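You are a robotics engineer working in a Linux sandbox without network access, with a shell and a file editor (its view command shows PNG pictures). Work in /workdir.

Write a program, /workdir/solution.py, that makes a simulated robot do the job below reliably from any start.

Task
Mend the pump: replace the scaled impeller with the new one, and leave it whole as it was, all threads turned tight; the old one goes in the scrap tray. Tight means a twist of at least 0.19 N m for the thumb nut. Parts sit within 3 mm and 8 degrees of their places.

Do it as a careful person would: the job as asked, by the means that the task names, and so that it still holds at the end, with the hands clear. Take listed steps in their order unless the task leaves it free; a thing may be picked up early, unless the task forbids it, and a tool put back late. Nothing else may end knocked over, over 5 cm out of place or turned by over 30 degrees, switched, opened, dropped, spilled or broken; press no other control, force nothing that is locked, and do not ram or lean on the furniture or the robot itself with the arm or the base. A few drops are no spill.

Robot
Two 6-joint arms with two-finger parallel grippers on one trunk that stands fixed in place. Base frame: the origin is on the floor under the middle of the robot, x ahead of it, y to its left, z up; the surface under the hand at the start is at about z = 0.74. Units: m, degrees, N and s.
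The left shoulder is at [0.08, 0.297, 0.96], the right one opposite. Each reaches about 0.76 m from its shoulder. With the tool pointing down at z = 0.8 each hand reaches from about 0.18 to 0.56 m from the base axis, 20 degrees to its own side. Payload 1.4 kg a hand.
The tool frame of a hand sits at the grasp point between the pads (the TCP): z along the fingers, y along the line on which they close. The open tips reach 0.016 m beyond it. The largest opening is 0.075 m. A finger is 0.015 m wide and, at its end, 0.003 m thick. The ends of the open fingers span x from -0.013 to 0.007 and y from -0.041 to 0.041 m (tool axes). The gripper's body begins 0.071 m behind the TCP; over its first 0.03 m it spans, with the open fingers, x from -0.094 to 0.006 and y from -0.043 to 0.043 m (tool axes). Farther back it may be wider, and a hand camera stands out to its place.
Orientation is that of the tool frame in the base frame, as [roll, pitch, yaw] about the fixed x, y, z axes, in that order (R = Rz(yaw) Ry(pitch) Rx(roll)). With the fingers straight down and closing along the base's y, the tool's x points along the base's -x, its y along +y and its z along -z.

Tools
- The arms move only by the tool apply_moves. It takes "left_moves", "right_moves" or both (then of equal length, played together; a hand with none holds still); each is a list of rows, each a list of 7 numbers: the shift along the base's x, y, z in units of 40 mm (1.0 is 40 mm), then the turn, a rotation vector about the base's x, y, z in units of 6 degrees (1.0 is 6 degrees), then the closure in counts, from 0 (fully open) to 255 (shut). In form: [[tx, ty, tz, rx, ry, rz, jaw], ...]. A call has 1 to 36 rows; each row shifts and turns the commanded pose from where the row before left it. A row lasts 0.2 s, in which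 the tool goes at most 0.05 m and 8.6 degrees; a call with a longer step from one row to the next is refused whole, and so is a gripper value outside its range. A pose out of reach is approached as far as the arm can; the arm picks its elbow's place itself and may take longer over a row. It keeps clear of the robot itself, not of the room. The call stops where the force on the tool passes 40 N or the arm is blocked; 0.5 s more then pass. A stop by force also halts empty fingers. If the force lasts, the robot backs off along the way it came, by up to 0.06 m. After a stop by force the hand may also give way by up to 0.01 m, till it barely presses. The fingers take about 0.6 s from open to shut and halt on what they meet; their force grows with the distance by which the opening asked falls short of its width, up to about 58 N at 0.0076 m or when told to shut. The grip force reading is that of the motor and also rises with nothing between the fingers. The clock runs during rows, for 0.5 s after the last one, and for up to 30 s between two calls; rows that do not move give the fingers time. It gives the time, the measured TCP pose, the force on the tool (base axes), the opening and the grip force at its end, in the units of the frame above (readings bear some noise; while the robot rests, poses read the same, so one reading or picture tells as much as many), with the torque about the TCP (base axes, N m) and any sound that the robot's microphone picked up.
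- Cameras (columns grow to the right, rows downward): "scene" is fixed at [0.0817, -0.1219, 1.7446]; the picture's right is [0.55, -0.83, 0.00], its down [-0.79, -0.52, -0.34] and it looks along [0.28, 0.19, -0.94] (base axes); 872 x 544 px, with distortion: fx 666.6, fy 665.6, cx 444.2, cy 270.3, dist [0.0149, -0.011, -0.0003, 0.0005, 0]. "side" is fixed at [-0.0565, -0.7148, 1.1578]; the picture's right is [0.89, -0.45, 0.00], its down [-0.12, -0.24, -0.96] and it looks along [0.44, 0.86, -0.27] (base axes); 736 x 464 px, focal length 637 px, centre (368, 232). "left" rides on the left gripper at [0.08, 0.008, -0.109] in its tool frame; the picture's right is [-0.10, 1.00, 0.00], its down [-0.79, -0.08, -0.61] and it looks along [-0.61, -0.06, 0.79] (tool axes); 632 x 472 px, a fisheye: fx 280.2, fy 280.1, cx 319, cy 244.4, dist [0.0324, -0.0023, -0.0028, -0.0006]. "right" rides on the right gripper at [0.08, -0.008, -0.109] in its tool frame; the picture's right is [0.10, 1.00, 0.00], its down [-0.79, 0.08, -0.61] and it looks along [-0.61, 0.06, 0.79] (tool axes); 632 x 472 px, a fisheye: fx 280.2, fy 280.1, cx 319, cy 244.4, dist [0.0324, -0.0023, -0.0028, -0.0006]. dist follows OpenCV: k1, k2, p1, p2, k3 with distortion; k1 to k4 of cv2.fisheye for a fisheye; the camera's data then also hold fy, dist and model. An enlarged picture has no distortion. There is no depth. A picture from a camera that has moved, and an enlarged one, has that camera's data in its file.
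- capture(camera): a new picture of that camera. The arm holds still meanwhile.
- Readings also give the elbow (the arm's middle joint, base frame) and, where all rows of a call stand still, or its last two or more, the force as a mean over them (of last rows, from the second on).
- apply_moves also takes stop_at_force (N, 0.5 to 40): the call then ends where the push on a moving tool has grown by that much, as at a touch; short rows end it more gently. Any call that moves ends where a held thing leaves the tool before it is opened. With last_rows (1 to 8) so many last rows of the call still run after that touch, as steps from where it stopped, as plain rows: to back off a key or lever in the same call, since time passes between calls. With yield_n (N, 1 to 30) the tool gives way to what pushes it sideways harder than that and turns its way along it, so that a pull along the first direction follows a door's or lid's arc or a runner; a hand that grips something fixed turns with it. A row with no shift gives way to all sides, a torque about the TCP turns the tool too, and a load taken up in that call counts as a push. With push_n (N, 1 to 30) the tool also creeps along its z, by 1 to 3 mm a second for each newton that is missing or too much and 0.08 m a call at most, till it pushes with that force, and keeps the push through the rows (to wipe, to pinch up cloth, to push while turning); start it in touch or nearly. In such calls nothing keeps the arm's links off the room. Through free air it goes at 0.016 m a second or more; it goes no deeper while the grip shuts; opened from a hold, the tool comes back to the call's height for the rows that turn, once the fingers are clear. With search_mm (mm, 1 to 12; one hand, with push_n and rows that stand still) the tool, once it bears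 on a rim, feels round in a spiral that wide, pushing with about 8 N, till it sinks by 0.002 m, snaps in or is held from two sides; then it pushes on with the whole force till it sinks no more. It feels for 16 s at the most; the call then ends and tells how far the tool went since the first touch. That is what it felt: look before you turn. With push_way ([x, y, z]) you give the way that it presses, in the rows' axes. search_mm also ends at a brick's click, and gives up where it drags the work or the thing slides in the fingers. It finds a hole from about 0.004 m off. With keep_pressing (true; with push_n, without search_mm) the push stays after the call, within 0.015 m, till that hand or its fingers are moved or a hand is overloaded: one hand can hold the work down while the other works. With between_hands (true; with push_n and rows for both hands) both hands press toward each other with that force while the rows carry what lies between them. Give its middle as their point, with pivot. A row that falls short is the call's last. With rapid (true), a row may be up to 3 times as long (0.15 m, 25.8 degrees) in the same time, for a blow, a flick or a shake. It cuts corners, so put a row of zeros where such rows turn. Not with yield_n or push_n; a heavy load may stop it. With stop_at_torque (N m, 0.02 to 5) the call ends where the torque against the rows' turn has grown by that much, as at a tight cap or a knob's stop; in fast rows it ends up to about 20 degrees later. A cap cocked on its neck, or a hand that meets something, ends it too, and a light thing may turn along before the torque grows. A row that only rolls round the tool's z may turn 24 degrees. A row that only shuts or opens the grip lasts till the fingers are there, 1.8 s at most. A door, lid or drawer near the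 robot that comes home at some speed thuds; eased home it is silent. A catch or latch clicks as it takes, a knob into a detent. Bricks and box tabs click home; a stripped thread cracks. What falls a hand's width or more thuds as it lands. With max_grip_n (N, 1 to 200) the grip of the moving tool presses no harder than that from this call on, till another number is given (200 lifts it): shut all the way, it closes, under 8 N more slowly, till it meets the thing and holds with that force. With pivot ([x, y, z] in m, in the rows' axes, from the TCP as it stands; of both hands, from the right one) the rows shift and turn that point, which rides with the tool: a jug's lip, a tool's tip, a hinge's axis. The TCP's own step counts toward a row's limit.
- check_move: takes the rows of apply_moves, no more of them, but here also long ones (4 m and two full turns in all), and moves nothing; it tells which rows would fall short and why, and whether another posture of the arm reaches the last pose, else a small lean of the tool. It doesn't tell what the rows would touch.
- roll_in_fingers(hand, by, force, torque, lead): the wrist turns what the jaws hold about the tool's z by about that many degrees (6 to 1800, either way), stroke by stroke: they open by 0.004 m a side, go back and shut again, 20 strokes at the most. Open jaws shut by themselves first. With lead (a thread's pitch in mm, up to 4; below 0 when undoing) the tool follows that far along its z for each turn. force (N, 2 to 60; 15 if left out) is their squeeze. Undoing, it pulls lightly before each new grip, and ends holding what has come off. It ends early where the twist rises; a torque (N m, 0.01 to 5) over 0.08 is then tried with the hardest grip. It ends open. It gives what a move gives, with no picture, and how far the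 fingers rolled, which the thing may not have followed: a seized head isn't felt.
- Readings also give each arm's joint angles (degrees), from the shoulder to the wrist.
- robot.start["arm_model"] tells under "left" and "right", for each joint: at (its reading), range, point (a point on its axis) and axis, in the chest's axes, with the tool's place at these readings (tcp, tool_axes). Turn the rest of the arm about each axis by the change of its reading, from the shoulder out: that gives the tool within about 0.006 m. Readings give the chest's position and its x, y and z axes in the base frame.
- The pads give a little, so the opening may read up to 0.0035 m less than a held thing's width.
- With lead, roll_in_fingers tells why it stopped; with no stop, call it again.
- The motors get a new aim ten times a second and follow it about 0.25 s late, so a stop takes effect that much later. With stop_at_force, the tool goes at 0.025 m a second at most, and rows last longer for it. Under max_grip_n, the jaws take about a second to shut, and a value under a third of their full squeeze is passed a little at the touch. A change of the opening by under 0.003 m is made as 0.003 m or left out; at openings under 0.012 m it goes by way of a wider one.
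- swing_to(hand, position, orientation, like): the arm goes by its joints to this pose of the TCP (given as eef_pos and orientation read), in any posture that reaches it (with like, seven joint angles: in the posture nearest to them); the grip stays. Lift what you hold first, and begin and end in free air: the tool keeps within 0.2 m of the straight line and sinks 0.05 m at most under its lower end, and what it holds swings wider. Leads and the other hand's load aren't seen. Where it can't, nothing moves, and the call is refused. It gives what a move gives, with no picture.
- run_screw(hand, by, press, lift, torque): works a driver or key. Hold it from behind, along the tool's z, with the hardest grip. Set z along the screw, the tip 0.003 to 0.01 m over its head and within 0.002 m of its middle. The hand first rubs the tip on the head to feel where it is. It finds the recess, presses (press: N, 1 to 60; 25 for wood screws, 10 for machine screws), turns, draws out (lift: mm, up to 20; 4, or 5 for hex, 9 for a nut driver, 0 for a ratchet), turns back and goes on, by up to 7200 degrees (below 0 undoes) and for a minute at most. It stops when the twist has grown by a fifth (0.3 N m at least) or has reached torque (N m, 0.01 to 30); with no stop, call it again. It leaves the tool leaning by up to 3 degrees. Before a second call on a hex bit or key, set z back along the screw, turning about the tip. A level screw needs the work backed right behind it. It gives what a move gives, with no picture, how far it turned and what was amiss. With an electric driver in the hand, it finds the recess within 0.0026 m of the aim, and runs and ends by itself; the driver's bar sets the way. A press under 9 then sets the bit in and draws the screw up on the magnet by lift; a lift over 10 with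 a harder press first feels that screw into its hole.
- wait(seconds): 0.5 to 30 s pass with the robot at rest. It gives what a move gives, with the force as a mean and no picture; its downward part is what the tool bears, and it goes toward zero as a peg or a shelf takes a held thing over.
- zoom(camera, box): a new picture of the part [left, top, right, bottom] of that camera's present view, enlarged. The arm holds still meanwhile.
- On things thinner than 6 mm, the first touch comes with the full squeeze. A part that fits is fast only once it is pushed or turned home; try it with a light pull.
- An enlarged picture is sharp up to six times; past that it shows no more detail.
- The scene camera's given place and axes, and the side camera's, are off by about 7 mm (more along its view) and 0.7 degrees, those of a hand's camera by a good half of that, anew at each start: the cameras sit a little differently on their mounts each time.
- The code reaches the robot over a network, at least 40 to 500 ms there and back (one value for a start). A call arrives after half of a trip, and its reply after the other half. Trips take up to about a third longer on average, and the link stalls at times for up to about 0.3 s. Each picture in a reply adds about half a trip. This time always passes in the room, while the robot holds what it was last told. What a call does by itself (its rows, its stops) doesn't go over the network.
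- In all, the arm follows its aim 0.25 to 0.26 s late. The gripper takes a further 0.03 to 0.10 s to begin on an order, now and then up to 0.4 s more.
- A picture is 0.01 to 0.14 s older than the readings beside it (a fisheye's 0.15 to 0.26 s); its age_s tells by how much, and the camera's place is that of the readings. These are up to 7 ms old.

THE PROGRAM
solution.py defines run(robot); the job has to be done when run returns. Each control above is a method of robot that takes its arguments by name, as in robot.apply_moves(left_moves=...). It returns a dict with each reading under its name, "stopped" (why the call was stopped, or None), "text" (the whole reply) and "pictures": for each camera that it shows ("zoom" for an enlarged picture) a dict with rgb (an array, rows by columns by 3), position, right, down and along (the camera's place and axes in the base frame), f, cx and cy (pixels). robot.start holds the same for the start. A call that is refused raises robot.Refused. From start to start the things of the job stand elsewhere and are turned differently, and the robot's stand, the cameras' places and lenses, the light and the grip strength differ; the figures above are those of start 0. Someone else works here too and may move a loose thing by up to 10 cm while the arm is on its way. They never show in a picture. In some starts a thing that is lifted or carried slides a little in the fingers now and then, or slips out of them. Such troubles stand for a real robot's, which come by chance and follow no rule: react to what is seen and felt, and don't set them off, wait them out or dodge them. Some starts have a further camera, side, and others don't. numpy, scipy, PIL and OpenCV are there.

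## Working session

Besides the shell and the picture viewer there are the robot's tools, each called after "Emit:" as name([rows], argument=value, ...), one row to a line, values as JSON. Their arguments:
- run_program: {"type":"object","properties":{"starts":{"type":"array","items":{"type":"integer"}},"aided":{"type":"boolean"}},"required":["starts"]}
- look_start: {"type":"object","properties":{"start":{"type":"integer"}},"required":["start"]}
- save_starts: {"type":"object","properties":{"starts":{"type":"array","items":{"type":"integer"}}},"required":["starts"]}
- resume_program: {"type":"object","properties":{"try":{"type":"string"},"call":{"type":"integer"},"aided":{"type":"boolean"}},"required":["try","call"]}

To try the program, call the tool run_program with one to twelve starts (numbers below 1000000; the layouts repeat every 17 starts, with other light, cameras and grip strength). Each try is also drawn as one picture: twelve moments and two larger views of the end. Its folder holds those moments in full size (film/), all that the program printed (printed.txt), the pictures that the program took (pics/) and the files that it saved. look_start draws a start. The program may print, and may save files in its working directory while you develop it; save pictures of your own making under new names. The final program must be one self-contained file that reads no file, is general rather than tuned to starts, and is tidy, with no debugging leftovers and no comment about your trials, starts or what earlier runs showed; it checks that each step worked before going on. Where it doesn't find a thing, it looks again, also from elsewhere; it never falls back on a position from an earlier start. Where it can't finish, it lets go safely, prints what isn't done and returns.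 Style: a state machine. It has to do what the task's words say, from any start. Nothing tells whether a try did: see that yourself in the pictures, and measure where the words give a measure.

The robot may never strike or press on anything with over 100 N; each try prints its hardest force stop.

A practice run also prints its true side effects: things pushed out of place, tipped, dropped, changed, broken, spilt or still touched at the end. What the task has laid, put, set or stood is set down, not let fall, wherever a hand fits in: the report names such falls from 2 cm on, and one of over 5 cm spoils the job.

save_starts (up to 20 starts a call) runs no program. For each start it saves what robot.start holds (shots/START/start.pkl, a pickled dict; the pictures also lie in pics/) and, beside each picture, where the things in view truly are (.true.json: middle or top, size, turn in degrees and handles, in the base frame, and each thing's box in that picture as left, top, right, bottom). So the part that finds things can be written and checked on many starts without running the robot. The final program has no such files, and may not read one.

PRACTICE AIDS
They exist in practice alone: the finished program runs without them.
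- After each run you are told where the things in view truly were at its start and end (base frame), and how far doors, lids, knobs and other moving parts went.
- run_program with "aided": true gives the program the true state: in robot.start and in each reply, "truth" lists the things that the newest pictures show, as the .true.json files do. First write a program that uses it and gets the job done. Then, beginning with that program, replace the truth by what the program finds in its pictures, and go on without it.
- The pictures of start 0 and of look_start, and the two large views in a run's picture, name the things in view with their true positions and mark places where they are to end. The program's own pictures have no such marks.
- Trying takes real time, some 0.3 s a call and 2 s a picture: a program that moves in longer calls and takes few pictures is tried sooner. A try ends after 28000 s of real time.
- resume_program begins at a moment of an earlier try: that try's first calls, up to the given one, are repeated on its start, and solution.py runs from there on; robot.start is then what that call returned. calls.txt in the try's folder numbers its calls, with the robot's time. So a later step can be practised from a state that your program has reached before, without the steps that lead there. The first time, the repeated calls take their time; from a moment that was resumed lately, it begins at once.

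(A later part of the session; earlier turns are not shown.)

```bash
cd /workdir; cat runs/003*/printed.txt; ls runs/003*/pics
```

```text
/workdir/runs/003_start0 ['Refused', 'start']
0.0 [0.2991, 0.2592, 1.0251] [-179.3, 0.3, 180.0] F [0.2, 0.1, 0.4] T [0.0, 0.01, -0.03] 0.0749 0.0 [7.8, 3.4, 0.0, 90.8, 85.4, 89.3, 7.8] None ['scene', 'right', 'left', 'side']
0.42477846145629883
t: 0.9
left_eef_pos: [0.2991, 0.2592, 1.0251]
left_orientation: [-179.3, 0.3, 180.0]
left_force: [-0.4, 0.2, 0.3]
left_mean force: [-0.16, 0.05, 0.03]
left_wrist_torque: [-0.01, 0.02, -0.02]
left_width: 0.0749
left_grasp_force: 0.1
left_joint angles: [7.8, 3.4, 0.0, 90.8, 85.4, 89.3, 7.8]
left_elbow: [0.095, 0.2951, 1.224]
right_eef_pos: [0.3982, -0.301, 0.8844]
right_orientation: [179.5, 0.4, -179.9]
right_force: [0.4, -0.1, 0.1]
right_mean force: [0.13, -0.25, -0.28]
right_wrist_torque: [0.01, 0.02, 0.0]
right_width: 0.0749
right_grasp_force: 0.0
right_joint angles: [-0.3, 26.7, 0.0, 93.4, 59.5, 89.5, -0.4]
right_elbow: [0.1991, -0.3009, 1.196]
left joints allow a turn about the tool's z of: [130.0, -110.0]
chest position: [-0.0, -0.0, 0.96]
chest axes: [[1.0, 0.0, 0.0], [0.0, 1.0, 0.0], [0.0, 0.0, 1.0]]
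0.9 [0.2991, 0.2592, 1.0251] [-179.3, 0.3, 180.0] F [-0.4, 0.2, 0.3] T [-0.01, 0.02, -0.02] 0.0749 0.1 [7.8, 3.4, 0.0, 90.8, 85.4, 89.3, 7.8] None []
1.8 [0.2991, 0.2592, 1.0251] [-179.3, 0.3, 180.0] F [-0.1, -0.7, 0.3] T [0.0, -0.01, -0.03] 0.0749 0.0 [7.8, 3.4, 0.0, 90.8, 85.4, 89.3, 7.8] None []
2.6 [0.2991, 0.2592, 1.0251] [-179.3, 0.3, 180.0] F [-0.3, 0.5, -1.0] T [0.0, 0.0, 0.01] 0.0749 0.1 [7.8, 3.4, 0.0, 90.8, 85.4, 89.3, 7.8] None []
3.6 [0.2991, 0.2592, 1.0251] [-179.3, 0.3, 180.0] F [-0.5, -0.5, 0.0] T [0.01, -0.01, -0.02] 0.0749 0.2 [7.8, 3.4, 0.0, 90.8, 85.4, 89.3, 7.8] None []
t: 5.3
left_eef_pos: [0.3987, 0.1624, 0.9471]
left_orientation: [-179.0, 0.6, 179.9]
left_force: [-9.3, 4.9, -3.2]
left_wrist_torque: [-0.02, -0.04, -0.1]
left_width: 0.0749
left_grasp_force: 0.0
left_joint angles: [19.5, 29.7, 0.0, 74.4, 75.0, 89.2, 19.4]
left_elbow: [0.2019, 0.2499, 1.1889]
right_eef_pos: [0.3982, -0.3012, 0.8844]
right_orientation: [179.5, 0.4, -179.9]
right_force: [-0.6, -0.2, -0.4]
right_wrist_torque: [-0.01, 0.02, 0.0]
right_width: 0.0749
right_grasp_force: 0.2
right_joint angles: [-0.4, 26.7, 0.0, 93.4, 59.5, 89.5, -0.4]
right_elbow: [0.1991, -0.3009, 1.196]
left joints allow a turn about the tool's z of: [140.0, -100.0]
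chest position: [-0.0, -0.0, 0.96]
chest axes: [[1.0, 0.0, 0.0], [0.0, 1.0, 0.0], [0.0, 0.0, 1.0]]
5.3 [0.3987, 0.1624, 0.9471] [-179.0, 0.6, 179.9] F [-9.3, 4.9, -3.2] T [-0.02, -0.04, -0.1] 0.0749 0.0 [19.5, 29.7, 0.0, 74.4, 75.0, 89.2, 19.4] None []
6.2 [0.3991, 0.1622, 0.9472] [-178.9, 0.7, 179.9] F [-5.7, 2.0, -2.1] T [-0.02, 0.0, -0.04] 0.0749 0.0 [19.5, 29.7, 0.0, 74.3, 75.0, 89.2, 19.3] None []
7.1 [0.3991, 0.1622, 0.9472] [-178.9, 0.7, 179.9] F [-5.4, 2.2, -1.7] T [-0.07, 0.0, -0.05] 0.0749 0.0 [19.5, 29.7, 0.0, 74.3, 75.0, 89.2, 19.3] None []
8.0 [0.3992, 0.1621, 0.9472] [-178.9, 0.7, 179.9] F [-4.9, 3.2, -1.2] T [-0.06, -0.02, -0.05] 0.0749 0.0 [19.5, 29.7, 0.0, 74.3, 75.0, 89.2, 19.4] None []
small steps x
8.8 [0.3992, 0.1621, 0.9472] [-178.9, 0.7, 179.9] F [-4.9, 2.5, -0.9] T [-0.05, -0.01, -0.06] 0.0749 0.1 [19.5, 29.7, 0.0, 74.3, 75.0, 89.2, 19.4] None []
9.7 [0.4005, 0.1613, 0.9469] [-178.9, 0.6, 179.9] F [-9.2, 3.7, -3.4] T [-0.07, -0.03, -0.04] 0.0749 0.1 [19.5, 30.1, 0.0, 73.8, 75.1, 89.2, 19.4] None []
10.7 [0.4011, 0.1615, 0.9467] [-178.9, 0.7, 179.9] F [-5.2, 2.3, -1.3] T [-0.03, -0.01, -0.06] 0.0749 0.0 [19.5, 30.2, 0.0, 73.6, 75.1, 89.2, 19.4] None []
11.5 [0.4018, 0.161, 0.9468] [-178.9, 0.7, 179.9] F [-6.0, 2.5, -1.6] T [-0.05, 0.02, -0.04] 0.0749 0.1 [19.5, 30.4, 0.0, 73.3, 75.2, 89.2, 19.4] None []
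12.4 [0.4029, 0.1607, 0.9469] [-178.9, 0.7, 179.9] F [-6.0, 2.1, -2.0] T [-0.02, -0.01, -0.07] 0.0749 0.1 [19.5, 30.6, 0.0, 73.0, 75.3, 89.2, 19.4] None []
13.3 [0.4043, 0.1604, 0.9479] [-178.9, 0.8, 179.9] F [-5.8, 2.7, -2.3] T [-0.07, -0.03, 0.0] 0.0749 0.0 [19.5, 31.0, 0.0, 72.2, 75.7, 89.2, 19.3] None []
14.2 [0.4045, 0.1603, 0.9473] [-178.9, 0.7, 179.9] F [-4.9, 2.6, -1.2] T [-0.02, -0.04, -0.06] 0.0749 0.1 [19.5, 31.1, 0.0, 72.2, 75.7, 89.2, 19.3] None []
15.1 [0.4059, 0.1606, 0.9463] [-178.9, 0.7, -180.0] F [-9.5, 3.6, -3.8] T [-0.05, -0.06, 0.0] 0.0749 0.0 [19.4, 31.4, 0.0, 71.9, 75.7, 89.2, 19.3] None []
16.0 [0.406, 0.1596, 0.947] [-178.9, 0.9, 179.8] F [2.6, -0.5, 1.1] T [-0.03, -0.01, -0.06] 0.0749 0.2 [19.5, 31.4, 0.0, 71.8, 75.6, 89.2, 19.3] None []
16.9 [0.406, 0.1593, 0.9469] [-178.9, 0.8, 179.9] F [1.7, 0.4, 0.7] T [-0.09, 0.0, -0.03] 0.0749 0.1 [19.5, 31.4, 0.0, 71.8, 75.7, 89.2, 19.4] None []
17.8 [0.4056, 0.1595, 0.9466] [-178.9, 0.7, 179.9] F [2.5, 0.7, 1.7] T [-0.03, 0.04, -0.05] 0.0749 0.0 [19.5, 31.4, 0.0, 71.8, 75.7, 89.2, 19.4] None []
18.7 [0.4057, 0.1596, 0.9467] [-178.9, 0.7, 179.9] F [2.5, -0.6, 1.7] T [-0.04, 0.02, -0.05] 0.0749 0.1 [19.5, 31.4, 0.0, 71.8, 75.7, 89.2, 19.4] None []
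19.6 [0.4043, 0.1596, 0.9455] [-179.0, 0.4, 179.9] F [3.3, 0.0, 1.7] T [0.04, 0.01, -0.07] 0.0749 0.1 [19.6, 31.4, 0.0, 72.1, 75.7, 89.2, 19.5] None []
20.5 [0.4017, 0.1605, 0.9423] [-179.2, -0.2, 179.9] F [5.2, -1.8, 1.9] T [0.03, 0.07, -0.06] 0.0749 0.0 [19.6, 31.4, 0.0, 73.0, 75.5, 89.2, 19.5] None []
21.4 [0.4003, 0.1609, 0.941] [-179.3, -0.5, 179.9] F [6.2, -1.3, 1.1] T [-0.04, 0.05, -0.02] 0.0749 0.1 [19.6, 31.4, 0.0, 73.4, 75.5, 89.2, 19.5] None []
22.3 [0.3995, 0.1603, 0.9409] [-179.4, -0.6, 179.9] F [6.9, -0.9, 0.4] T [0.0, 0.03, -0.06] 0.0749 0.1 [19.7, 31.3, 0.0, 73.5, 75.5, 89.2, 19.6] None []
small steps y
23.2 [0.3994, 0.1603, 0.9409] [-179.4, -0.6, 179.9] F [5.9, -2.5, 1.0] T [-0.02, 0.04, -0.05] 0.0749 0.1 [19.7, 31.3, 0.0, 73.5, 75.5, 89.2, 19.6] None []
24.1 [0.3994, 0.1606, 0.941] [-179.4, -0.5, 179.9] F [6.4, -2.4, 0.5] T [-0.01, 0.06, 0.0] 0.0749 0.0 [19.7, 31.3, 0.0, 73.6, 75.5, 89.2, 19.6] None []
24.9 [0.3989, 0.162, 0.941] [-179.4, -0.6, -180.0] F [2.5, -1.1, -0.5] T [-0.02, 0.03, 0.0] 0.0749 0.1 [19.5, 31.1, 0.0, 73.9, 75.4, 89.2, 19.5] None []
25.8 [0.3989, 0.1625, 0.9409] [-179.4, -0.6, -179.9] F [3.2, -2.0, 1.0] T [-0.02, 0.03, 0.05] 0.0749 0.0 [19.4, 31.0, 0.0, 73.9, 75.4, 89.2, 19.5] None []
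26.7 [0.3991, 0.1628, 0.941] [-179.4, -0.6, -179.9] F [5.0, -2.2, 2.2] T [-0.01, 0.04, 0.04] 0.0749 0.0 [19.4, 31.0, 0.0, 74.0, 75.4, 89.2, 19.5] None []
27.6 [0.3991, 0.163, 0.941] [-179.4, -0.6, -179.9] F [4.7, -2.3, 1.5] T [-0.04, 0.04, 0.04] 0.0749 0.2 [19.4, 31.0, 0.0, 74.0, 75.4, 89.2, 19.5] None []
28.5 [0.3991, 0.1639, 0.941] [-179.4, -0.6, -179.9] F [2.5, -2.1, 0.1] T [-0.01, 0.01, 0.06] 0.0749 0.1 [19.2, 31.0, 0.0, 74.0, 75.4, 89.2, 19.3] None []
29.4 [0.3988, 0.164, 0.9408] [-179.4, -0.5, -179.9] F [6.4, -2.6, 0.4] T [0.01, 0.04, 0.06] 0.0749 0.1 [19.2, 30.8, 0.0, 74.2, 75.2, 89.2, 19.3] None []
30.3 [0.3988, 0.1641, 0.9408] [-179.4, -0.5, -179.9] F [6.0, -2.1, 1.3] T [0.0, 0.08, 0.08] 0.0749 0.1 [19.2, 30.8, 0.0, 74.2, 75.2, 89.2, 19.3] None []
31.2 [0.3987, 0.1637, 0.9408] [-179.4, -0.6, -179.9] F [4.0, -1.6, 1.0] T [0.0, 0.04, 0.03] 0.0749 0.0 [19.3, 30.8, 0.0, 74.2, 75.2, 89.2, 19.3] None []
32.1 [0.3986, 0.1635, 0.9408] [-179.4, -0.6, -180.0] F [4.3, -1.2, 0.2] T [0.0, 0.01, 0.03] 0.0749 0.0 [19.3, 30.8, 0.0, 74.2, 75.2, 89.2, 19.4] None []
33.0 [0.3984, 0.1631, 0.941] [-179.4, -0.5, -180.0] F [4.2, -2.0, 0.0] T [-0.04, 0.02, -0.04] 0.0749 0.0 [19.4, 30.8, 0.0, 74.2, 75.2, 89.2, 19.4] None []
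33.9 [0.398, 0.1621, 0.9406] [-179.4, -0.6, 179.9] F [-2.0, 2.5, -2.6] T [-0.05, -0.02, -0.03] 0.0749 0.0 [19.6, 30.9, 0.0, 74.2, 75.2, 89.2, 19.4] None []
34.8 [0.3981, 0.1622, 0.9407] [-179.4, -0.5, 179.9] F [-1.7, 0.4, -1.4] T [-0.03, 0.02, -0.01] 0.0749 0.1 [19.5, 30.9, 0.0, 74.3, 75.2, 89.2, 19.4] None []
35.7 [0.3981, 0.1618, 0.9409] [-179.4, -0.5, 179.8] F [1.8, -0.1, -0.6] T [-0.03, 0.05, -0.06] 0.0749 0.2 [19.6, 30.9, 0.0, 74.2, 75.2, 89.2, 19.4] None []
36.6 [0.398, 0.1616, 0.9408] [-179.4, -0.5, 179.9] F [-2.6, 2.1, -1.8] T [-0.01, -0.02, -0.08] 0.0749 0.1 [19.6, 30.9, 0.0, 74.2, 75.2, 89.2, 19.5] None []
small steps z
37.5 [0.398, 0.1616, 0.941] [-179.4, -0.5, 179.9] F [0.6, 0.4, -1.2] T [-0.02, -0.01, -0.04] 0.0749 0.0 [19.6, 30.8, 0.0, 74.2, 75.2, 89.2, 19.5] None []
38.4 [0.3977, 0.1618, 0.9424] [-179.4, -0.5, 179.9] F [-1.7, 1.0, -2.1] T [-0.06, -0.07, -0.05] 0.0749 0.1 [19.6, 30.8, 0.0, 73.9, 75.5, 89.2, 19.5] None []
39.5 [0.3982, 0.1609, 0.9425] [-179.3, -0.4, 179.9] F [7.0, -1.5, -0.1] T [0.0, 0.06, -0.11] 0.0749 0.0 [19.7, 30.8, 0.0, 73.9, 75.5, 89.2, 19.6] None []
40.4 [0.3982, 0.1612, 0.9437] [-179.3, -0.5, 179.9] F [-1.7, 0.7, -2.4] T [-0.05, -0.02, -0.02] 0.0749 0.1 [19.7, 30.8, 0.0, 73.6, 75.8, 89.2, 19.6] None []
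41.2 [0.3986, 0.1608, 0.9447] [-179.3, -0.3, 179.9] F [-1.0, 0.6, -1.7] T [-0.03, -0.01, -0.03] 0.0749 0.0 [19.7, 30.8, 0.0, 73.4, 75.9, 89.2, 19.6] None []
42.1 [0.3982, 0.1608, 0.945] [-179.3, -0.4, 179.9] F [0.8, 1.5, -1.1] T [-0.03, -0.02, -0.02] 0.0749 0.0 [19.7, 30.8, 0.0, 73.4, 76.0, 89.2, 19.6] None []
43.0 [0.3987, 0.1608, 0.9473] [-179.3, -0.3, 179.9] F [-1.6, 0.2, -2.5] T [-0.04, -0.04, -0.03] 0.0749 0.0 [19.7, 30.8, 0.0, 72.8, 76.4, 89.2, 19.6] None []
43.9 [0.3982, 0.161, 0.9478] [-179.3, -0.4, 179.9] F [-0.1, 0.4, -2.2] T [-0.05, -0.06, -0.06] 0.0749 0.1 [19.7, 30.8, 0.0, 72.8, 76.6, 89.2, 19.6] None []
44.8 [0.3984, 0.1609, 0.9478] [-179.3, -0.4, 179.9] F [-1.9, 2.0, -1.8] T [-0.06, -0.02, -0.04] 0.0749 0.1 [19.7, 30.8, 0.0, 72.8, 76.6, 89.2, 19.6] None []
45.7 [0.3985, 0.1609, 0.9478] [-179.3, -0.4, 179.9] F [-0.4, 0.0, -1.5] T [-0.04, 0.01, 0.0] 0.0749 0.0 [19.7, 30.8, 0.0, 72.8, 76.6, 89.2, 19.6] None []
46.6 [0.3983, 0.1602, 0.9478] [-179.3, -0.3, 179.9] F [2.0, 0.1, -0.5] T [0.0, 0.03, -0.07] 0.0749 0.1 [19.8, 30.8, 0.0, 72.7, 76.5, 89.2, 19.7] None []
47.5 [0.3983, 0.1602, 0.9477] [-179.3, -0.3, 179.9] F [1.3, 0.5, -0.3] T [0.03, 0.0, -0.05] 0.0749 0.0 [19.8, 30.8, 0.0, 72.8, 76.5, 89.2, 19.7] None []
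48.4 [0.3992, 0.16, 0.9476] [-179.2, -0.2, 179.9] F [2.3, -0.4, 0.8] T [0.01, 0.04, -0.04] 0.0749 0.0 [19.8, 30.8, 0.0, 72.8, 76.4, 89.2, 19.7] None []
49.3 [0.3992, 0.1597, 0.9465] [-179.2, -0.1, 179.9] F [4.0, -1.2, 1.7] T [0.01, 0.07, -0.05] 0.0749 0.0 [19.8, 30.8, 0.0, 73.0, 76.0, 89.2, 19.7] None []
50.2 [0.3991, 0.1599, 0.9463] [-179.2, -0.2, 179.9] F [1.1, 0.1, -0.2] T [-0.04, 0.0, -0.04] 0.0749 0.1 [19.8, 30.8, 0.0, 73.0, 76.0, 89.2, 19.6] None []
51.1 [0.3998, 0.1599, 0.9445] [-179.2, 0.0, 179.9] F [7.0, -1.2, 2.2] T [0.0, 0.09, -0.03] 0.0749 0.1 [19.8, 30.8, 0.0, 73.4, 75.6, 89.2, 19.7] None []
{'stopped': None, 'text': 'left hand would fall short: row 1 (row 1: joint 4 at its end (1 is at the shoulder); short by 0.103 m and 0.0 degrees; no clear posture reaches the last pose from here; it does with the tool turned by [0.0, -30.0, 0.0] degrees about the base axes)', 'left hand would fall short': 'row 1 (row 1: joint 4 at its end (1 is at the shoulder); short by 0.103 m and 0.0 degrees; no clear posture reaches the last pose from here; it does with the tool turned by [0.0, -30.0, 0.0] degrees about the base axes)', 'pictures': {}}
{'stopped': None, 'text': 'every row is in reach', 'every row is in reach': '', 'pictures': {}}
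1.2090201377868652 taken dict_keys(['stopped', 'text', 'taken', 'pictures'])
2.39 times; it has an f, cx and cy of its own {'position': array([0.3196, 0.1692, 1.0538]), 'right': array([ 0.1007,  0.9948, -0.0145]), 'down': array([ 0.7871, -0.0707,  0.6128]), 'along': array([ 0.6085, -0.0732, -0.7901]), 'f': 670.6, 'cx': 312.8, 'cy': 328.2, 'age_s': 0.24}
3.78 times; it has an f, cx and cy of its own {'position': array([0.3196, 0.1692, 1.0538]), 'right': array([ 0.1007,  0.9948, -0.0145]), 'down': array([ 0.7871, -0.0708,  0.6128]), 'along': array([ 0.6085, -0.0732, -0.7901]), 'f': 1057.9, 'cx': -313.8, 'cy': 79.9, 'age_s': 0.23}
53.8 [0.4, 0.1593, 0.9441] [-179.2, 0.1, 179.8] F [3.8, -1.4, 0.9] T [0.0, 0.01, 0.0] 0.0 40.5 [19.9, 30.8, 0.0, 73.5, 75.3, 89.3, 19.7] None []
5.11 times; it has an f, cx and cy of its own {'position': array([0.3198, 0.1686, 1.0531]), 'right': array([ 0.1019,  0.9947, -0.0146]), 'down': array([ 0.7847, -0.0713,  0.6157]), 'along': array([ 0.6114, -0.0742, -0.7878]), 'f': 1431.4, 'cx': 310.7, 'cy': 419.0, 'age_s': 0.212}
t: 56.1
left_eef_pos: [0.3999, 0.1593, 0.9441]
left_orientation: [-179.2, 0.1, 179.8]
left_force: [4.7, -0.7, 1.4]
left_mean force: [4.27, -1.19, 1.52]
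left_wrist_torque: [-0.04, 0.04, 0.0]
left_width: 0.0
left_grasp_force: 39.9
left_joint angles: [19.9, 30.8, 0.0, 73.5, 75.3, 89.3, 19.7]
left_elbow: [0.2059, 0.2468, 1.1871]
right_eef_pos: [0.3982, -0.3011, 0.8844]
right_orientation: [179.5, 0.4, -179.9]
right_force: [-0.8, -0.8, 0.1]
right_mean force: [0.03, 0.16, 0.02]
right_wrist_torque: [0.03, 0.01, -0.04]
right_width: 0.0749
right_grasp_force: 0.0
right_joint angles: [-0.4, 26.7, 0.0, 93.4, 59.5, 89.5, -0.4]
right_elbow: [0.1991, -0.3009, 1.196]
chest position: [-0.0, -0.0, 0.96]
chest axes: [[1.0, 0.0, 0.0], [0.0, 1.0, 0.0], [0.0, 0.0, 1.0]]
000_left.json
000_left.png
000_right.json
000_right.png
000_scene.json
000_scene.png
000_side.json
000_side.png
068_left.json
068_left.png
069_zoom.json
069_zoom.png
070_zoom.json
070_zoom.png
073_left.json
073_left.png
074_zoom.json
074_zoom.png
```

```bash
cd /workdir; python3 -c "
import cv2,numpy as np,glob
d='runs/003_start0/pics/'
ims=[cv2.imread(d+f+'.png') for f in ['068_left','069_zoom','070_zoom','073_left','074_zoom']]
print([i.shape for i in ims])
ims=[cv2.resize(i,(632,472)) for i in ims]+[np.zeros((472,632,3),np.uint8)]
cv2.imwrite('pics/a.png',np.vstack([np.hstack(ims[0:3]),np.hstack(ims[3:6])]))
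"; cat runs/003_start0/pics/070_zoom.json
```

```text
[(472, 632, 3), (632, 632, 3), (632, 632, 3), (472, 632, 3), (632, 632, 3)]
{"position": [0.3196, 0.1692, 1.0538], "right": [0.1007, 0.9948, -0.0145], "down": [0.7871, -0.0708, 0.6128], "along": [0.6085, -0.0732, -0.7901], "f": 1057.9, "cx": -313.8, "cy": 79.9, "age_s": 0.23}
```

View /workdir/pics/a.png

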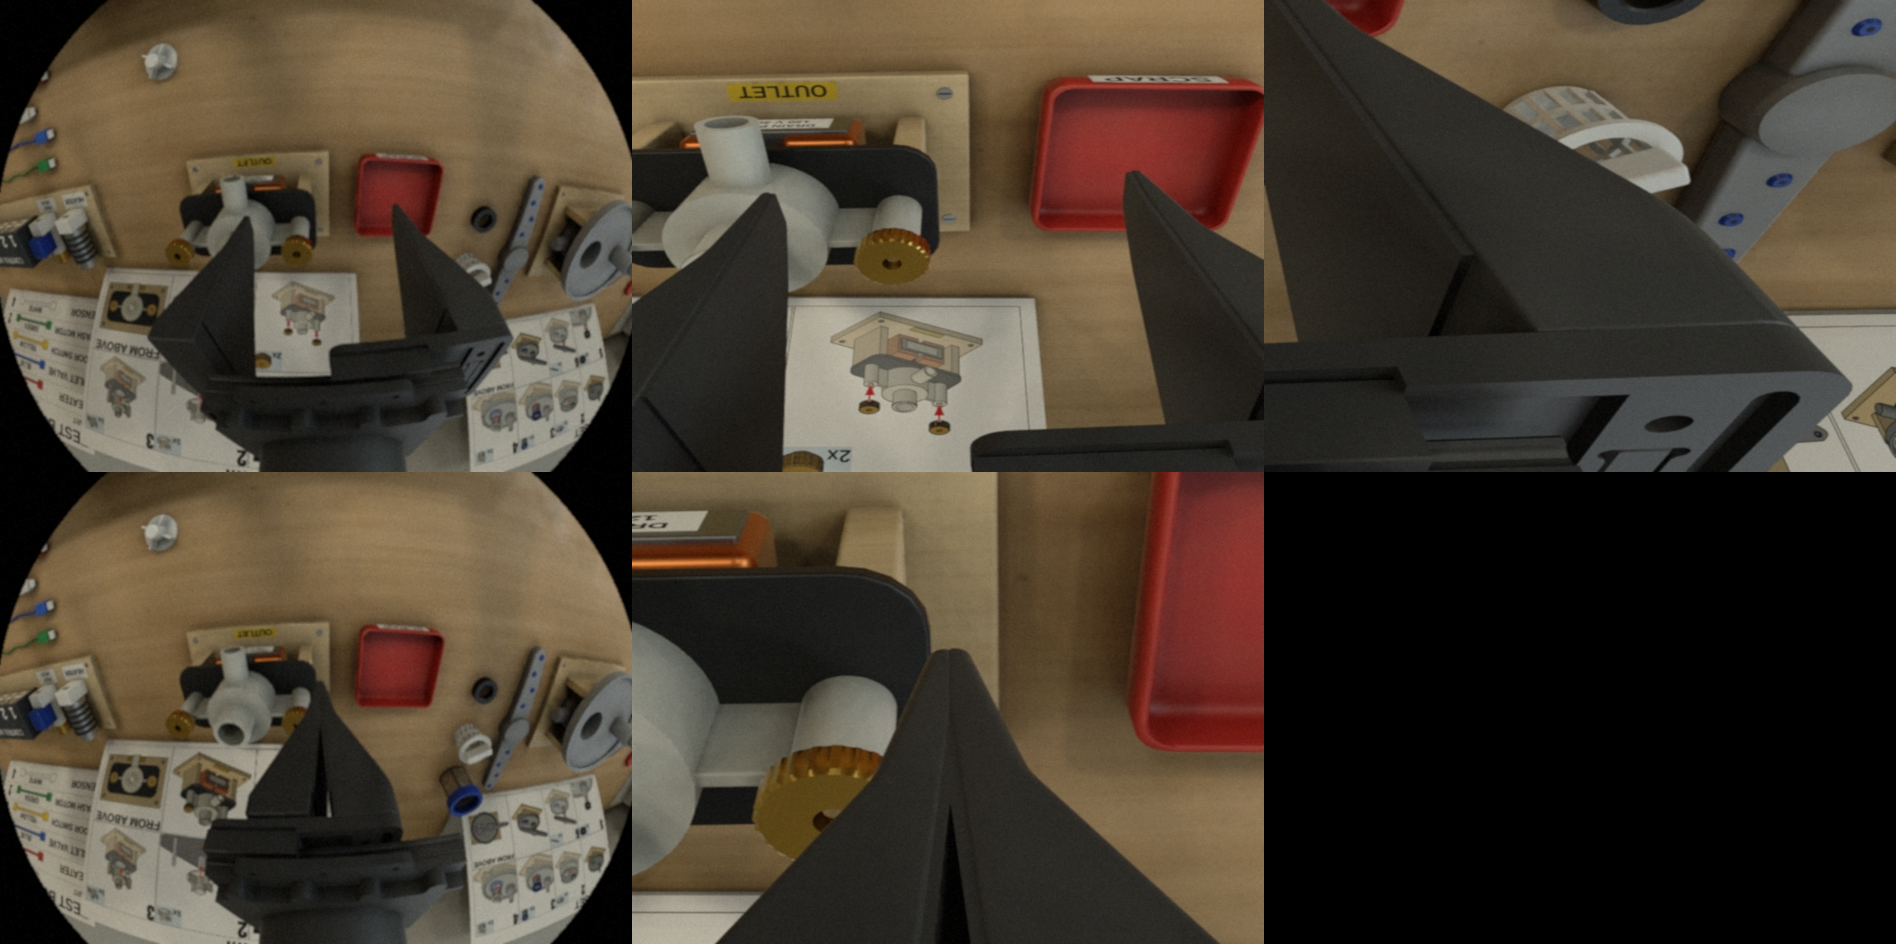

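```bash
mkdir -p /workdir/dev /workdir/src; cd /workdir
cat > dev/kin.py <<'EOF'
import numpy as np
from scipy.spatial.transform import Rotation as Rot
def rotv(v): return Rot.from_rotvec(v).as_matrix()
def logr(R): return Rot.from_matrix(R).as_rotvec()
def pose(p,R=None):
    T=np.eye(4); T[:3,3]=p
    if R is not None: T[:3,:3]=R
    return T
def inv(T):
    return pose(-T[:3,:3].T@T[:3,3],T[:3,:3].T)
def read_pose(r,h): return pose(r[h+'_eef_pos'],Rot.from_euler('xyz',r[h+'_orientation'],degrees=True).as_matrix())
IDX=[0,1,3,4,5,6]
def skew(a): return np.array([[0,-a[2],a[1]],[a[2],0,-a[0]],[-a[1],a[0],0]])
class Chain:
    def __init__(s,start,h):
        m=start['arm_model'][h]; c=np.array([0,0,0.96])
        s.at=np.radians(m['at'])[IDX]; s.lim=np.radians(m['range'])[IDX]
        s.pt=np.array(m['point'])[IDX]+c; s.ax=np.array(m['axis'])[IDX]; s.ax/=np.linalg.norm(s.ax,axis=1)[:,None]
        s.home=pose(np.array(m['tcp'])+c,Rot.from_matrix(np.array(m['tool_axes']).T).as_matrix())
        s.K=[skew(a) for a in s.ax]; s.K2=[k@k for k in s.K]
    def fk(s,q,full=False):
        R=np.eye(3); t=np.zeros(3); P=[];A=[]
        for i in range(6):
            P.append(R@s.pt[i]+t); A.append(R@s.ax[i]); d=q[i]-s.at[i]
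            Ri=np.eye(3)+np.sin(d)*s.K[i]+(1-np.cos(d))*s.K2[i]
            t=t+R@(s.pt[i]-Ri@s.pt[i]); R=R@Ri
        T=pose(t,R)@s.home
        if not full: return T
        P=np.array(P);A=np.array(A)
        return T,np.vstack([np.cross(A,T[:3,3]-P).T,A.T]),P,A
    def ik(s,T,q0):
        q=np.array(q0,float)
        for _ in range(60):
            F,J,_,_=s.fk(q,True)
            e=np.r_[T[:3,3]-F[:3,3],logr(T[:3,:3]@F[:3,:3].T)]
            if np.abs(e).max()<1e-7: return q
            d=np.linalg.solve(J.T@J+1e-6*np.eye(6),J.T@e); q+=d*min(1,0.3/np.abs(d).max())
        return None
def tool(p,yaw,pitch,roll=0):
    D=np.diag([-1.,1,-1])
    return pose(p,rotv([0,0,np.radians(yaw)])@rotv([0,-np.radians(pitch),0])@rotv([np.radians(roll),0,0])@D)
class Arm:
    def __init__(s,robot,h):
        s.robot=robot;s.h=h;s.ch=Chain(robot.start,h);s.r=robot.start;s.cmd=read_pose(robot.start,h);s.jaw=0;s.log=[]
        s.qc=s.q()
    def q(s):
        q=np.radians(s.r[s.h+'_joint angles'])[IDX]
        return s.ch.ik(read_pose(s.r,s.h),q)
    def rows(s,poses,jaws=None):
        out=[];c=s.cmd
        for i,T in enumerate(poses):
            out.append([*((T[:3,3]-c[:3,3])/0.04),*(np.degrees(logr(T[:3,:3]@c[:3,:3].T))/6),s.jaw if jaws is None else jaws[i]]);c=T
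        return [[float(x) for x in r] for r in out]
    def send(s,poses,jaws=None,**kw):
        for i in range(0,len(poses),36):
            P=poses[i:i+36]; rows=s.rows(P,None if jaws is None else jaws[i:i+36])
            s.r=s.robot.apply_moves(**{s.h+'_moves':rows},**kw); s.cmd=P[-1]; s.jaw=rows[-1][-1]
            s.qc=s.ch.ik(s.cmd,s.qc if s.qc is not None else s.q())
            s.log.append(dict(rows=rows,cmd=s.cmd,qc=s.qc,r={k:v for k,v in s.r.items() if k not in('pictures',)}))
        return s.r
    def line(s,T,step=0.03,turn=7,n=1):
        d=T[:3,3]-s.cmd[:3,3];w=logr(T[:3,:3]@s.cmd[:3,:3].T)
        n=int(max(n,np.ceil(np.linalg.norm(d)/step),np.ceil(np.degrees(np.linalg.norm(w))/turn)))
        return [pose(s.cmd[:3,3]+d*k/n,rotv(w*k/n)@s.cmd[:3,:3]) for k in range(1,n+1)]
    def go(s,T,step=0.03,turn=7,n=1,**kw): return s.send(s.line(T,step,turn,n),**kw)
EOF
cat > solution.py <<'EOF'
import sys; sys.path.insert(0,'/workdir/dev')
from kin import *
import pickle
def run(robot):
    h='left' 
    a=Arm(robot,h)
    a.go(tool([0.42,0.1,0.93],-20,15))
    q0=a.qc.copy()
    for j in range(6):
        for d in [0.25]*8+[-0.25]*14+[0.25]*6:
            q=a.qc.copy(); q[j]+=np.radians(d)*(1 if j<3 else 2)
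            a.send([a.ch.fk(q)])
    pickle.dump(dict(log=a.log,start={k:v for k,v in robot.start.items() if k!='pictures'}),open('log.pkl','wb'))
    print('.'*2000)
EOF
```

```text
(no output)
```

Emit:
run_program(starts=[0])

```text
start 0: the program ran to its end; ended at 154 s after 169 calls; force stops 0; side effects: none; picture: runs/004_start0/film.png
truly, at the start (base frame, m): new impeller middle [0.281, -0.008, 0.752], turned 148.0 degrees; pump housing middle [0.446, 0.095, 0.851], turned -90.0 degrees; thumb nut middle [0.46, 0.149, 0.864], turned -90.0 degrees; thumb nut middle [0.46, 0.041, 0.864], turned -90.0 degrees; scaled impeller middle [0.46, 0.095, 0.839], turned -90.0 degrees; pump scrap top [0.46, 0.263, 0.744], turned -92.0 degrees; green plug middle [0.371, -0.249, 0.748], turned 0.0 degrees; blue plug middle [0.327, -0.234, 0.748], turned 0.0 degrees; white plug middle [0.283, -0.269, 0.748], turned 0.0 degrees; red plug middle [0.239, -0.224, 0.748], turned 0.0 degrees; yellow plug middle [0.195, -0.254, 0.748], turned 0.0 degrees; scrap tray middle [0.46, 0.263, 0.752], turned -92.0 degrees; bearing ring middle [0.495, 0.4, 0.746], turned 90.0 degrees; wiring chart middle [0.744, -0.45, 0.873], turned -90.0 degrees; strainer basket middle [0.575, 0.392, 0.767], turned -65.0 degrees; leaflet middle [0.672, 0.006, 0.873], turned -92.0 degrees
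truly, at the end (base frame, m): new impeller middle [0.281, -0.008, 0.752], turned 148.0 degrees; pump housing middle [0.446, 0.095, 0.851], turned -90.0 degrees; thumb nut middle [0.46, 0.149, 0.864], turned -90.0 degrees; thumb nut middle [0.46, 0.041, 0.864], turned -90.0 degrees; pump scrap top [0.46, 0.263, 0.744], turned -92.0 degrees; green plug middle [0.371, -0.249, 0.748], turned 0.0 degrees; blue plug middle [0.327, -0.234, 0.748], turned 0.0 degrees; white plug middle [0.283, -0.269, 0.748], turned 0.0 degrees; red plug middle [0.239, -0.224, 0.748], turned 0.0 degrees; scrap tray middle [0.46, 0.263, 0.752], turned -92.0 degrees; yellow plug middle [0.195, -0.254, 0.748], turned 0.0 degrees; leaflet middle [0.672, 0.006, 0.873], turned -92.0 degrees; bearing ring middle [0.495, 0.4, 0.746], turned 90.0 degrees; strainer basket middle [0.575, 0.392, 0.767], turned -65.0 degrees; wiring chart middle [0.744, -0.45, 0.873], turned -90.0 degrees; filter cylinder middle [0.665, 0.395, 0.774], turned -90.0 degrees
.................................................................................................................................................................................................................................................................................................................................................................................................................................................................................................................................................................................................................................................................................................................................................................................................................................................................................................................................................................................................................................................................................................................................................................................................................................................................................................................................................................................................................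...............................................................................................................................................................................................................................................................................................................................................................................................................................................................................................................................................................................................................................................................
```

```bash
cd /workdir; cat > dev/an1.py <<'EOF'
import sys; sys.path.insert(0,'/workdir/dev')
from kin import *
import pickle,glob
np.set_printoptions(precision=2,suppress=True,linewidth=200)
d=pickle.load(open(glob.glob('runs/004*/log.pkl')[0],'rb')); ch=Chain(d['start'],'left')
L=d['log']; q0=L[0]['qc']
Q=[];TQ=[]
for l in L:
    r=l['r'];qr=np.radians(r['left_joint angles'])[IDX];q=ch.ik(read_pose(r,'left'),qr);Q.append(q)
    J=ch.fk(q,True)[1]; TQ.append(J.T@np.r_[r['left_force'],r['left_wrist_torque']])
print('ik-read',np.degrees(q-qr), np.degrees(q0))
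for j in range(6):
    s=slice(j*28,j*28+29)
    print('joint',j)
    print(' c',np.degrees([l['qc'][j]-q0[j] for l in L[s]]))
    print(' q',np.degrees([q[j]-q0[j] for q in Q[s]]))
    print(' t',np.array([t[j] for t in TQ[s]]))
print(np.degrees(np.array([q-l['qc'] for q,l in zip(Q,L)]))[::14])
EOF
python3 dev/an1.py
```

```text
ik-read [-0.04  0.01 -0.07  0.06 -0.03  0.08] [29.07 27.3  81.27 56.63 92.34  8.76]
joint 0
 c [ 0.    0.25  0.5   0.75  1.    1.25  1.5   1.75  2.    1.75  1.5   1.25  1.    0.75  0.5   0.25 -0.   -0.25 -0.5  -0.75 -1.   -1.25 -1.5  -1.25 -1.   -0.75 -0.5  -0.25 -0.  ]
 q [-0.56 -0.2   0.22  0.34  0.67  1.1   1.28  1.58  1.82  1.72  1.52  1.51  1.32  1.02  0.69  0.53  0.19  0.   -0.22 -0.49 -0.75 -1.02 -1.17 -1.12 -1.03 -0.83 -0.82 -0.71 -0.4 ]
 t [-0.31 -0.19 -0.64 -0.21 -0.08  0.13 -0.2  -0.02 -0.5  -0.11 -0.2   0.15  0.09  0.9   0.35  0.38  0.25  0.45 -0.32  0.3   0.37 -0.15  0.32  0.15 -0.19 -0.31 -0.65  0.01 -0.22]
joint 1
 c [-0.    0.25  0.5   0.75  1.    1.25  1.5   1.75  2.    1.75  1.5   1.25  1.    0.75  0.5   0.25 -0.   -0.25 -0.5  -0.75 -1.   -1.25 -1.5  -1.25 -1.   -0.75 -0.5  -0.25 -0.  ]
 q [-0.33 -0.25 -0.23  0.07  0.18  0.68  0.72  1.23  1.27  1.29  1.31  1.31  1.26  1.34  1.28  1.12  0.93  0.62  0.56  0.31  0.15 -0.28 -0.66 -0.67 -0.69 -0.66 -0.59 -0.63 -0.65]
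 t [-0.87  0.54  0.01  0.62  0.79  0.34 -0.54 -0.21 -0.19  0.64  0.64  1.09 -0.81  0.35 -0.22 -0.41 -0.33 -0.56  0.77 -0.09  0.8  -0.21  0.5  -0.21 -0.24 -0.22 -0.68 -0.12 -0.24]
joint 2
 c [ 0.    0.25  0.5   0.75  1.    1.25  1.5   1.75  2.    1.75  1.5   1.25  1.    0.75  0.5   0.25  0.   -0.25 -0.5  -0.75 -1.   -1.25 -1.5  -1.25 -1.   -0.75 -0.5  -0.25  0.  ]
 q [ 0.    0.16  0.36  0.69  1.15  1.2   1.13  1.92  2.47  2.46  2.19  1.33  1.36  1.12  0.85  0.63  0.45  0.06 -0.05 -0.21 -0.39 -0.33 -1.07 -0.99 -0.87 -0.78 -0.41 -0.36 -0.21]
 t [-0.55 -0.99  0.07 -1.03  0.72  1.88  0.69 -1.93 -1.93  1.1   1.64 -1.22  1.32  1.58 -0.83  1.66 -0.86 -0.54  1.66  1.44 -0.23  1.26  0.48  0.62 -0.93 -0.78 -1.42 -0.44 -0.19]
joint 3
 c [-0.   0.5  1.   1.5  2.   2.5  3.   3.5  4.   3.5  3.   2.5  2.   1.5  1.   0.5 -0.  -0.5 -1.  -1.5 -2.  -2.5 -3.  -2.5 -2.  -1.5 -1.  -0.5 -0. ]
 q [-0.1   0.23  0.86  1.47  1.5   2.14  2.83  3.43  3.77  3.82  3.06  2.4   2.45  1.68  1.21  0.73  0.24 -0.26 -0.56 -1.44 -1.5  -2.41 -2.55 -2.54 -2.   -1.72 -1.01 -0.75 -0.12]
 t [ 0.01  0.5  -1.01  0.83 -1.08 -0.18 -1.42  1.68  1.55  1.09  1.06 -0.88  1.03  0.78 -0.    0.16  0.05  0.02  1.   -0.74  0.88 -0.5   0.43  0.06 -0.7   0.84  1.46  1.49  0.97]
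joint 4
 c [ 0.   0.5  1.   1.5  2.   2.5  3.   3.5  4.   3.5  3.   2.5  2.   1.5  1.   0.5  0.  -0.5 -1.  -1.5 -2.  -2.5 -3.  -2.5 -2.  -1.5 -1.  -0.5  0. ]
 q [ 0.07  0.04  0.64  0.8   1.4   1.99  2.61  3.33  3.5   3.52  3.15  3.02  2.33  2.34  1.64  0.92  0.2   0.31 -0.64 -0.61 -1.21 -1.8  -2.3  -2.3  -2.26 -1.85 -1.13 -1.   -0.09]
 t [ 0.01  0.11 -0.24 -0.   -0.01 -0.14 -0.08  0.01 -0.04  0.16 -0.12  0.09  0.03  0.14  0.06 -0.1   0.12  0.05  0.05 -0.01  0.21  0.18  0.25  0.13 -0.2  -0.02  0.05 -0.    0.05]
joint 5
 c [ 0.   0.5  1.   1.5  2.   2.5  3.   3.5  4.   3.5  3.   2.5  2.   1.5  1.   0.5  0.  -0.5 -1.  -1.5 -2.  -2.5 -3.  -2.5 -2.  -1.5 -1.  -0.5  0. ]
 q [ 0.11  0.2   0.39  0.93  1.5   2.24  2.78  2.79  3.35  3.35  3.21  2.72  2.23  2.16  1.49  0.87  0.27 -0.23 -0.21 -0.9  -1.56 -2.23 -2.63 -2.6  -2.3  -2.18 -1.47 -0.69 -0.58]
 t [-0.04 -0.03 -0.08 -0.13 -0.14 -0.1  -0.13 -0.04 -0.03 -0.09  0.07  0.18  0.    0.04  0.03  0.05  0.06  0.12 -0.01  0.05  0.03  0.03  0.16 -0.06 -0.02 -0.03 -0.13 -0.1  -0.07]
[[-0.56 -0.96  0.63  0.22 -0.68  0.03]
 [ 0.19 -0.44  0.55 -0.25 -0.28 -0.02]
 [-0.4  -0.33  0.17 -0.08 -0.29 -0.11]
 [-0.21  0.78 -0.24  0.17 -0.01 -0.06]
 [-0.11 -0.65  0.    0.04 -0.01 -0.03]
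 [-0.09 -0.38  0.35  0.04  0.03  0.03]
 [-0.23 -0.2  -0.21 -0.1  -0.03 -0.05]
 [ 0.03 -0.28  0.28  0.21 -0.   -0.02]
 [-0.02 -0.16 -0.01 -0.12  0.07  0.07]
 [-0.   -0.2   0.33 -0.28  0.64 -0.  ]
 [ 0.11 -0.15  0.21  0.02 -0.09  0.11]
 [ 0.05 -0.14 -0.1   0.05  0.14  0.49]
 [-0.1  -0.09 -0.04  0.23  0.03 -0.58]]
```

```bash
cd /workdir
cat > dev/cam.py <<'EOF'
import numpy as np, cv2, json
from kin import *
def cam_pose(p):
    return pose(p['position'],Rot.from_matrix(np.array([p['right'],p['down'],p['along']]).T).as_matrix())
def proj_cam(p,X):
    X=np.atleast_2d(X); z=np.maximum(X[:,2],1e-3); x=X[:,0]/z; y=X[:,1]/z
    m=p.get('model')
    if m=='fisheye':
        rr=np.hypot(X[:,0],X[:,1])+1e-12; th=np.arctan2(rr,X[:,2]); k=p['dist']; t2=th*th
        d=th*(1+t2*(k[0]+t2*(k[1]+t2*(k[2]+t2*k[3])))); x=X[:,0]/rr*d; y=X[:,1]/rr*d
    elif m=='radial':
        k1,k2,p1,p2,k3=p['dist']; r2=np.minimum(x*x+y*y,2); g=1+r2*(k1+r2*(k2+r2*k3))
        x,y=x*g+2*p1*x*y+p2*(r2+2*x*x),y*g+p1*(r2+2*y*y)+2*p2*x*y
    return np.c_[p['cx']+p['f']*x,p['cy']+p.get('fy',p['f'])*y]
def proj(p,P,T=None):
    T=cam_pose(p) if T is None else T
    return proj_cam(p,(np.atleast_2d(P)-T[:3,3])@T[:3,:3])
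def load(f):
    p=json.load(open(f.replace('.png','.json'))); p['rgb']=cv2.imread(f)[:,:,::-1].copy(); return p
def sheet(ims,cols,f,size=None):
    ims=[i if size is None else cv2.resize(i,size,interpolation=cv2.INTER_AREA) for i in ims]
    H=max(i.shape[0] for i in ims);W=max(i.shape[1] for i in ims)
    ims=[cv2.copyMakeBorder(i,0,H-i.shape[0],0,W-i.shape[1],0) for i in ims]
    while len(ims)%cols: ims.append(np.zeros_like(ims[0]))
    cv2.imwrite(f,np.vstack([np.hstack(ims[i:i+cols]) for i in range(0,len(ims),cols)])[:,:,::-1])
def zoom_on(robot,name,base,T,c,rad):
    d=np.array(c)-T[:3,3]; d/=np.linalg.norm(d)
    u=np.cross(d,T[:3,1]);u/=np.linalg.norm(u);v=np.cross(d,u)
    uv=proj(base,np.array([c+rad*k for k in (u,-u,v,-v)]),T)
    H,W=base['rgb'].shape[:2]
    box=[max(0,uv[:,0].min()),max(0,uv[:,1].min()),min(W,uv[:,0].max()),min(H,uv[:,1].max())]
    return robot.zoom(camera=name,box=[int(b) for b in box])['pictures']['zoom']
EOF
cat > solution.py <<'EOF'
import sys; sys.path.insert(0,'/workdir/dev')
from kin import *
from cam import *
import pickle
def run(robot):
    tr={t['name']:t for t in robot.start['truth']}
    c=np.array(tr['scaled impeller']['centre']); 
    h='left' if c[1]>0 else 'right'; sg=1 if h=='left' else -1
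    o='right' if h=='left' else 'left'
    a=Arm(robot,h); b=Arm(robot,o)
    S=robot.start['pictures']; E=inv(read_pose(robot.start,h))@cam_pose(S[h])
    b.go(tool([0.28,-sg*0.42,1.0],0,0))
    out=[]
    def snap(tag,p): out.append(dict(tag=tag,pic=p,r={k:v for k,v in a.r.items() if k!='pictures'},cmd=a.cmd,qc=a.qc))
    a.go(tool([0.3,sg*0.35,1.0],0,0))
    snap('scene',zoom_on(robot,'scene',S['scene'],cam_pose(S['scene']),c-[0,0,0.02],0.085))
    for jaw in (0,128,255):
        a.jaw=jaw; a.send([a.cmd]*4)
        snap('finger',robot.zoom(camera=h,box=[210,150,430,370])['pictures']['zoom'])
    az=np.degrees(np.arctan2(c[1]-sg*0.3,c[0]-0.06))
    k=0
    for yaw,pitch,dz,back in [(0,20,.07,0),(0,10,.08,.02),(0,35,.06,.03),(0,25,.12,-.03),(30,20,.07,-.02),(60,15,.07,-.02),(85,10,.08,-.03),(85,25,.07,0),(50,30,.1,-.04),(-30,20,.07,-.02),(-60,15,.07,-.02),(-85,10,.08,-.03),(-85,25,.07,0),(-50,30,.1,-.04),(-100,0,.06,0),(0,20,.07,0)]:
        y=np.radians(yaw+az)
        T=tool(c+[-back*np.cos(y),-back*np.sin(y),dz],yaw+az,pitch)
        q=a.ch.ik(T,a.qc)
        if q is None or (q<a.ch.lim[:,0]+.03).any() or (q>a.ch.lim[:,1]-.03).any() or q[2]<np.radians(25): continue
        k+=1; a.jaw=0 if k%2 else 255
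        n=int(np.ceil(np.abs(q-a.qc).max()/np.radians(4)))+1
        a.send([a.ch.fk(a.qc+(q-a.qc)*i/n) for i in range(1,n+1)]+[T]*2)
        snap('pump',zoom_on(robot,h,S[h],read_pose(a.r,h)@E,c-[0,0,0.02],0.1))
    if 'side' in S: snap('side',zoom_on(robot,'side',S['side'],cam_pose(S['side']),a.cmd[:3,3],0.1))
    pickle.dump(dict(h=h,out=out,truth=tr,start=robot.start),open('log.pkl','wb'))
EOF
```

```text
(no output)
```

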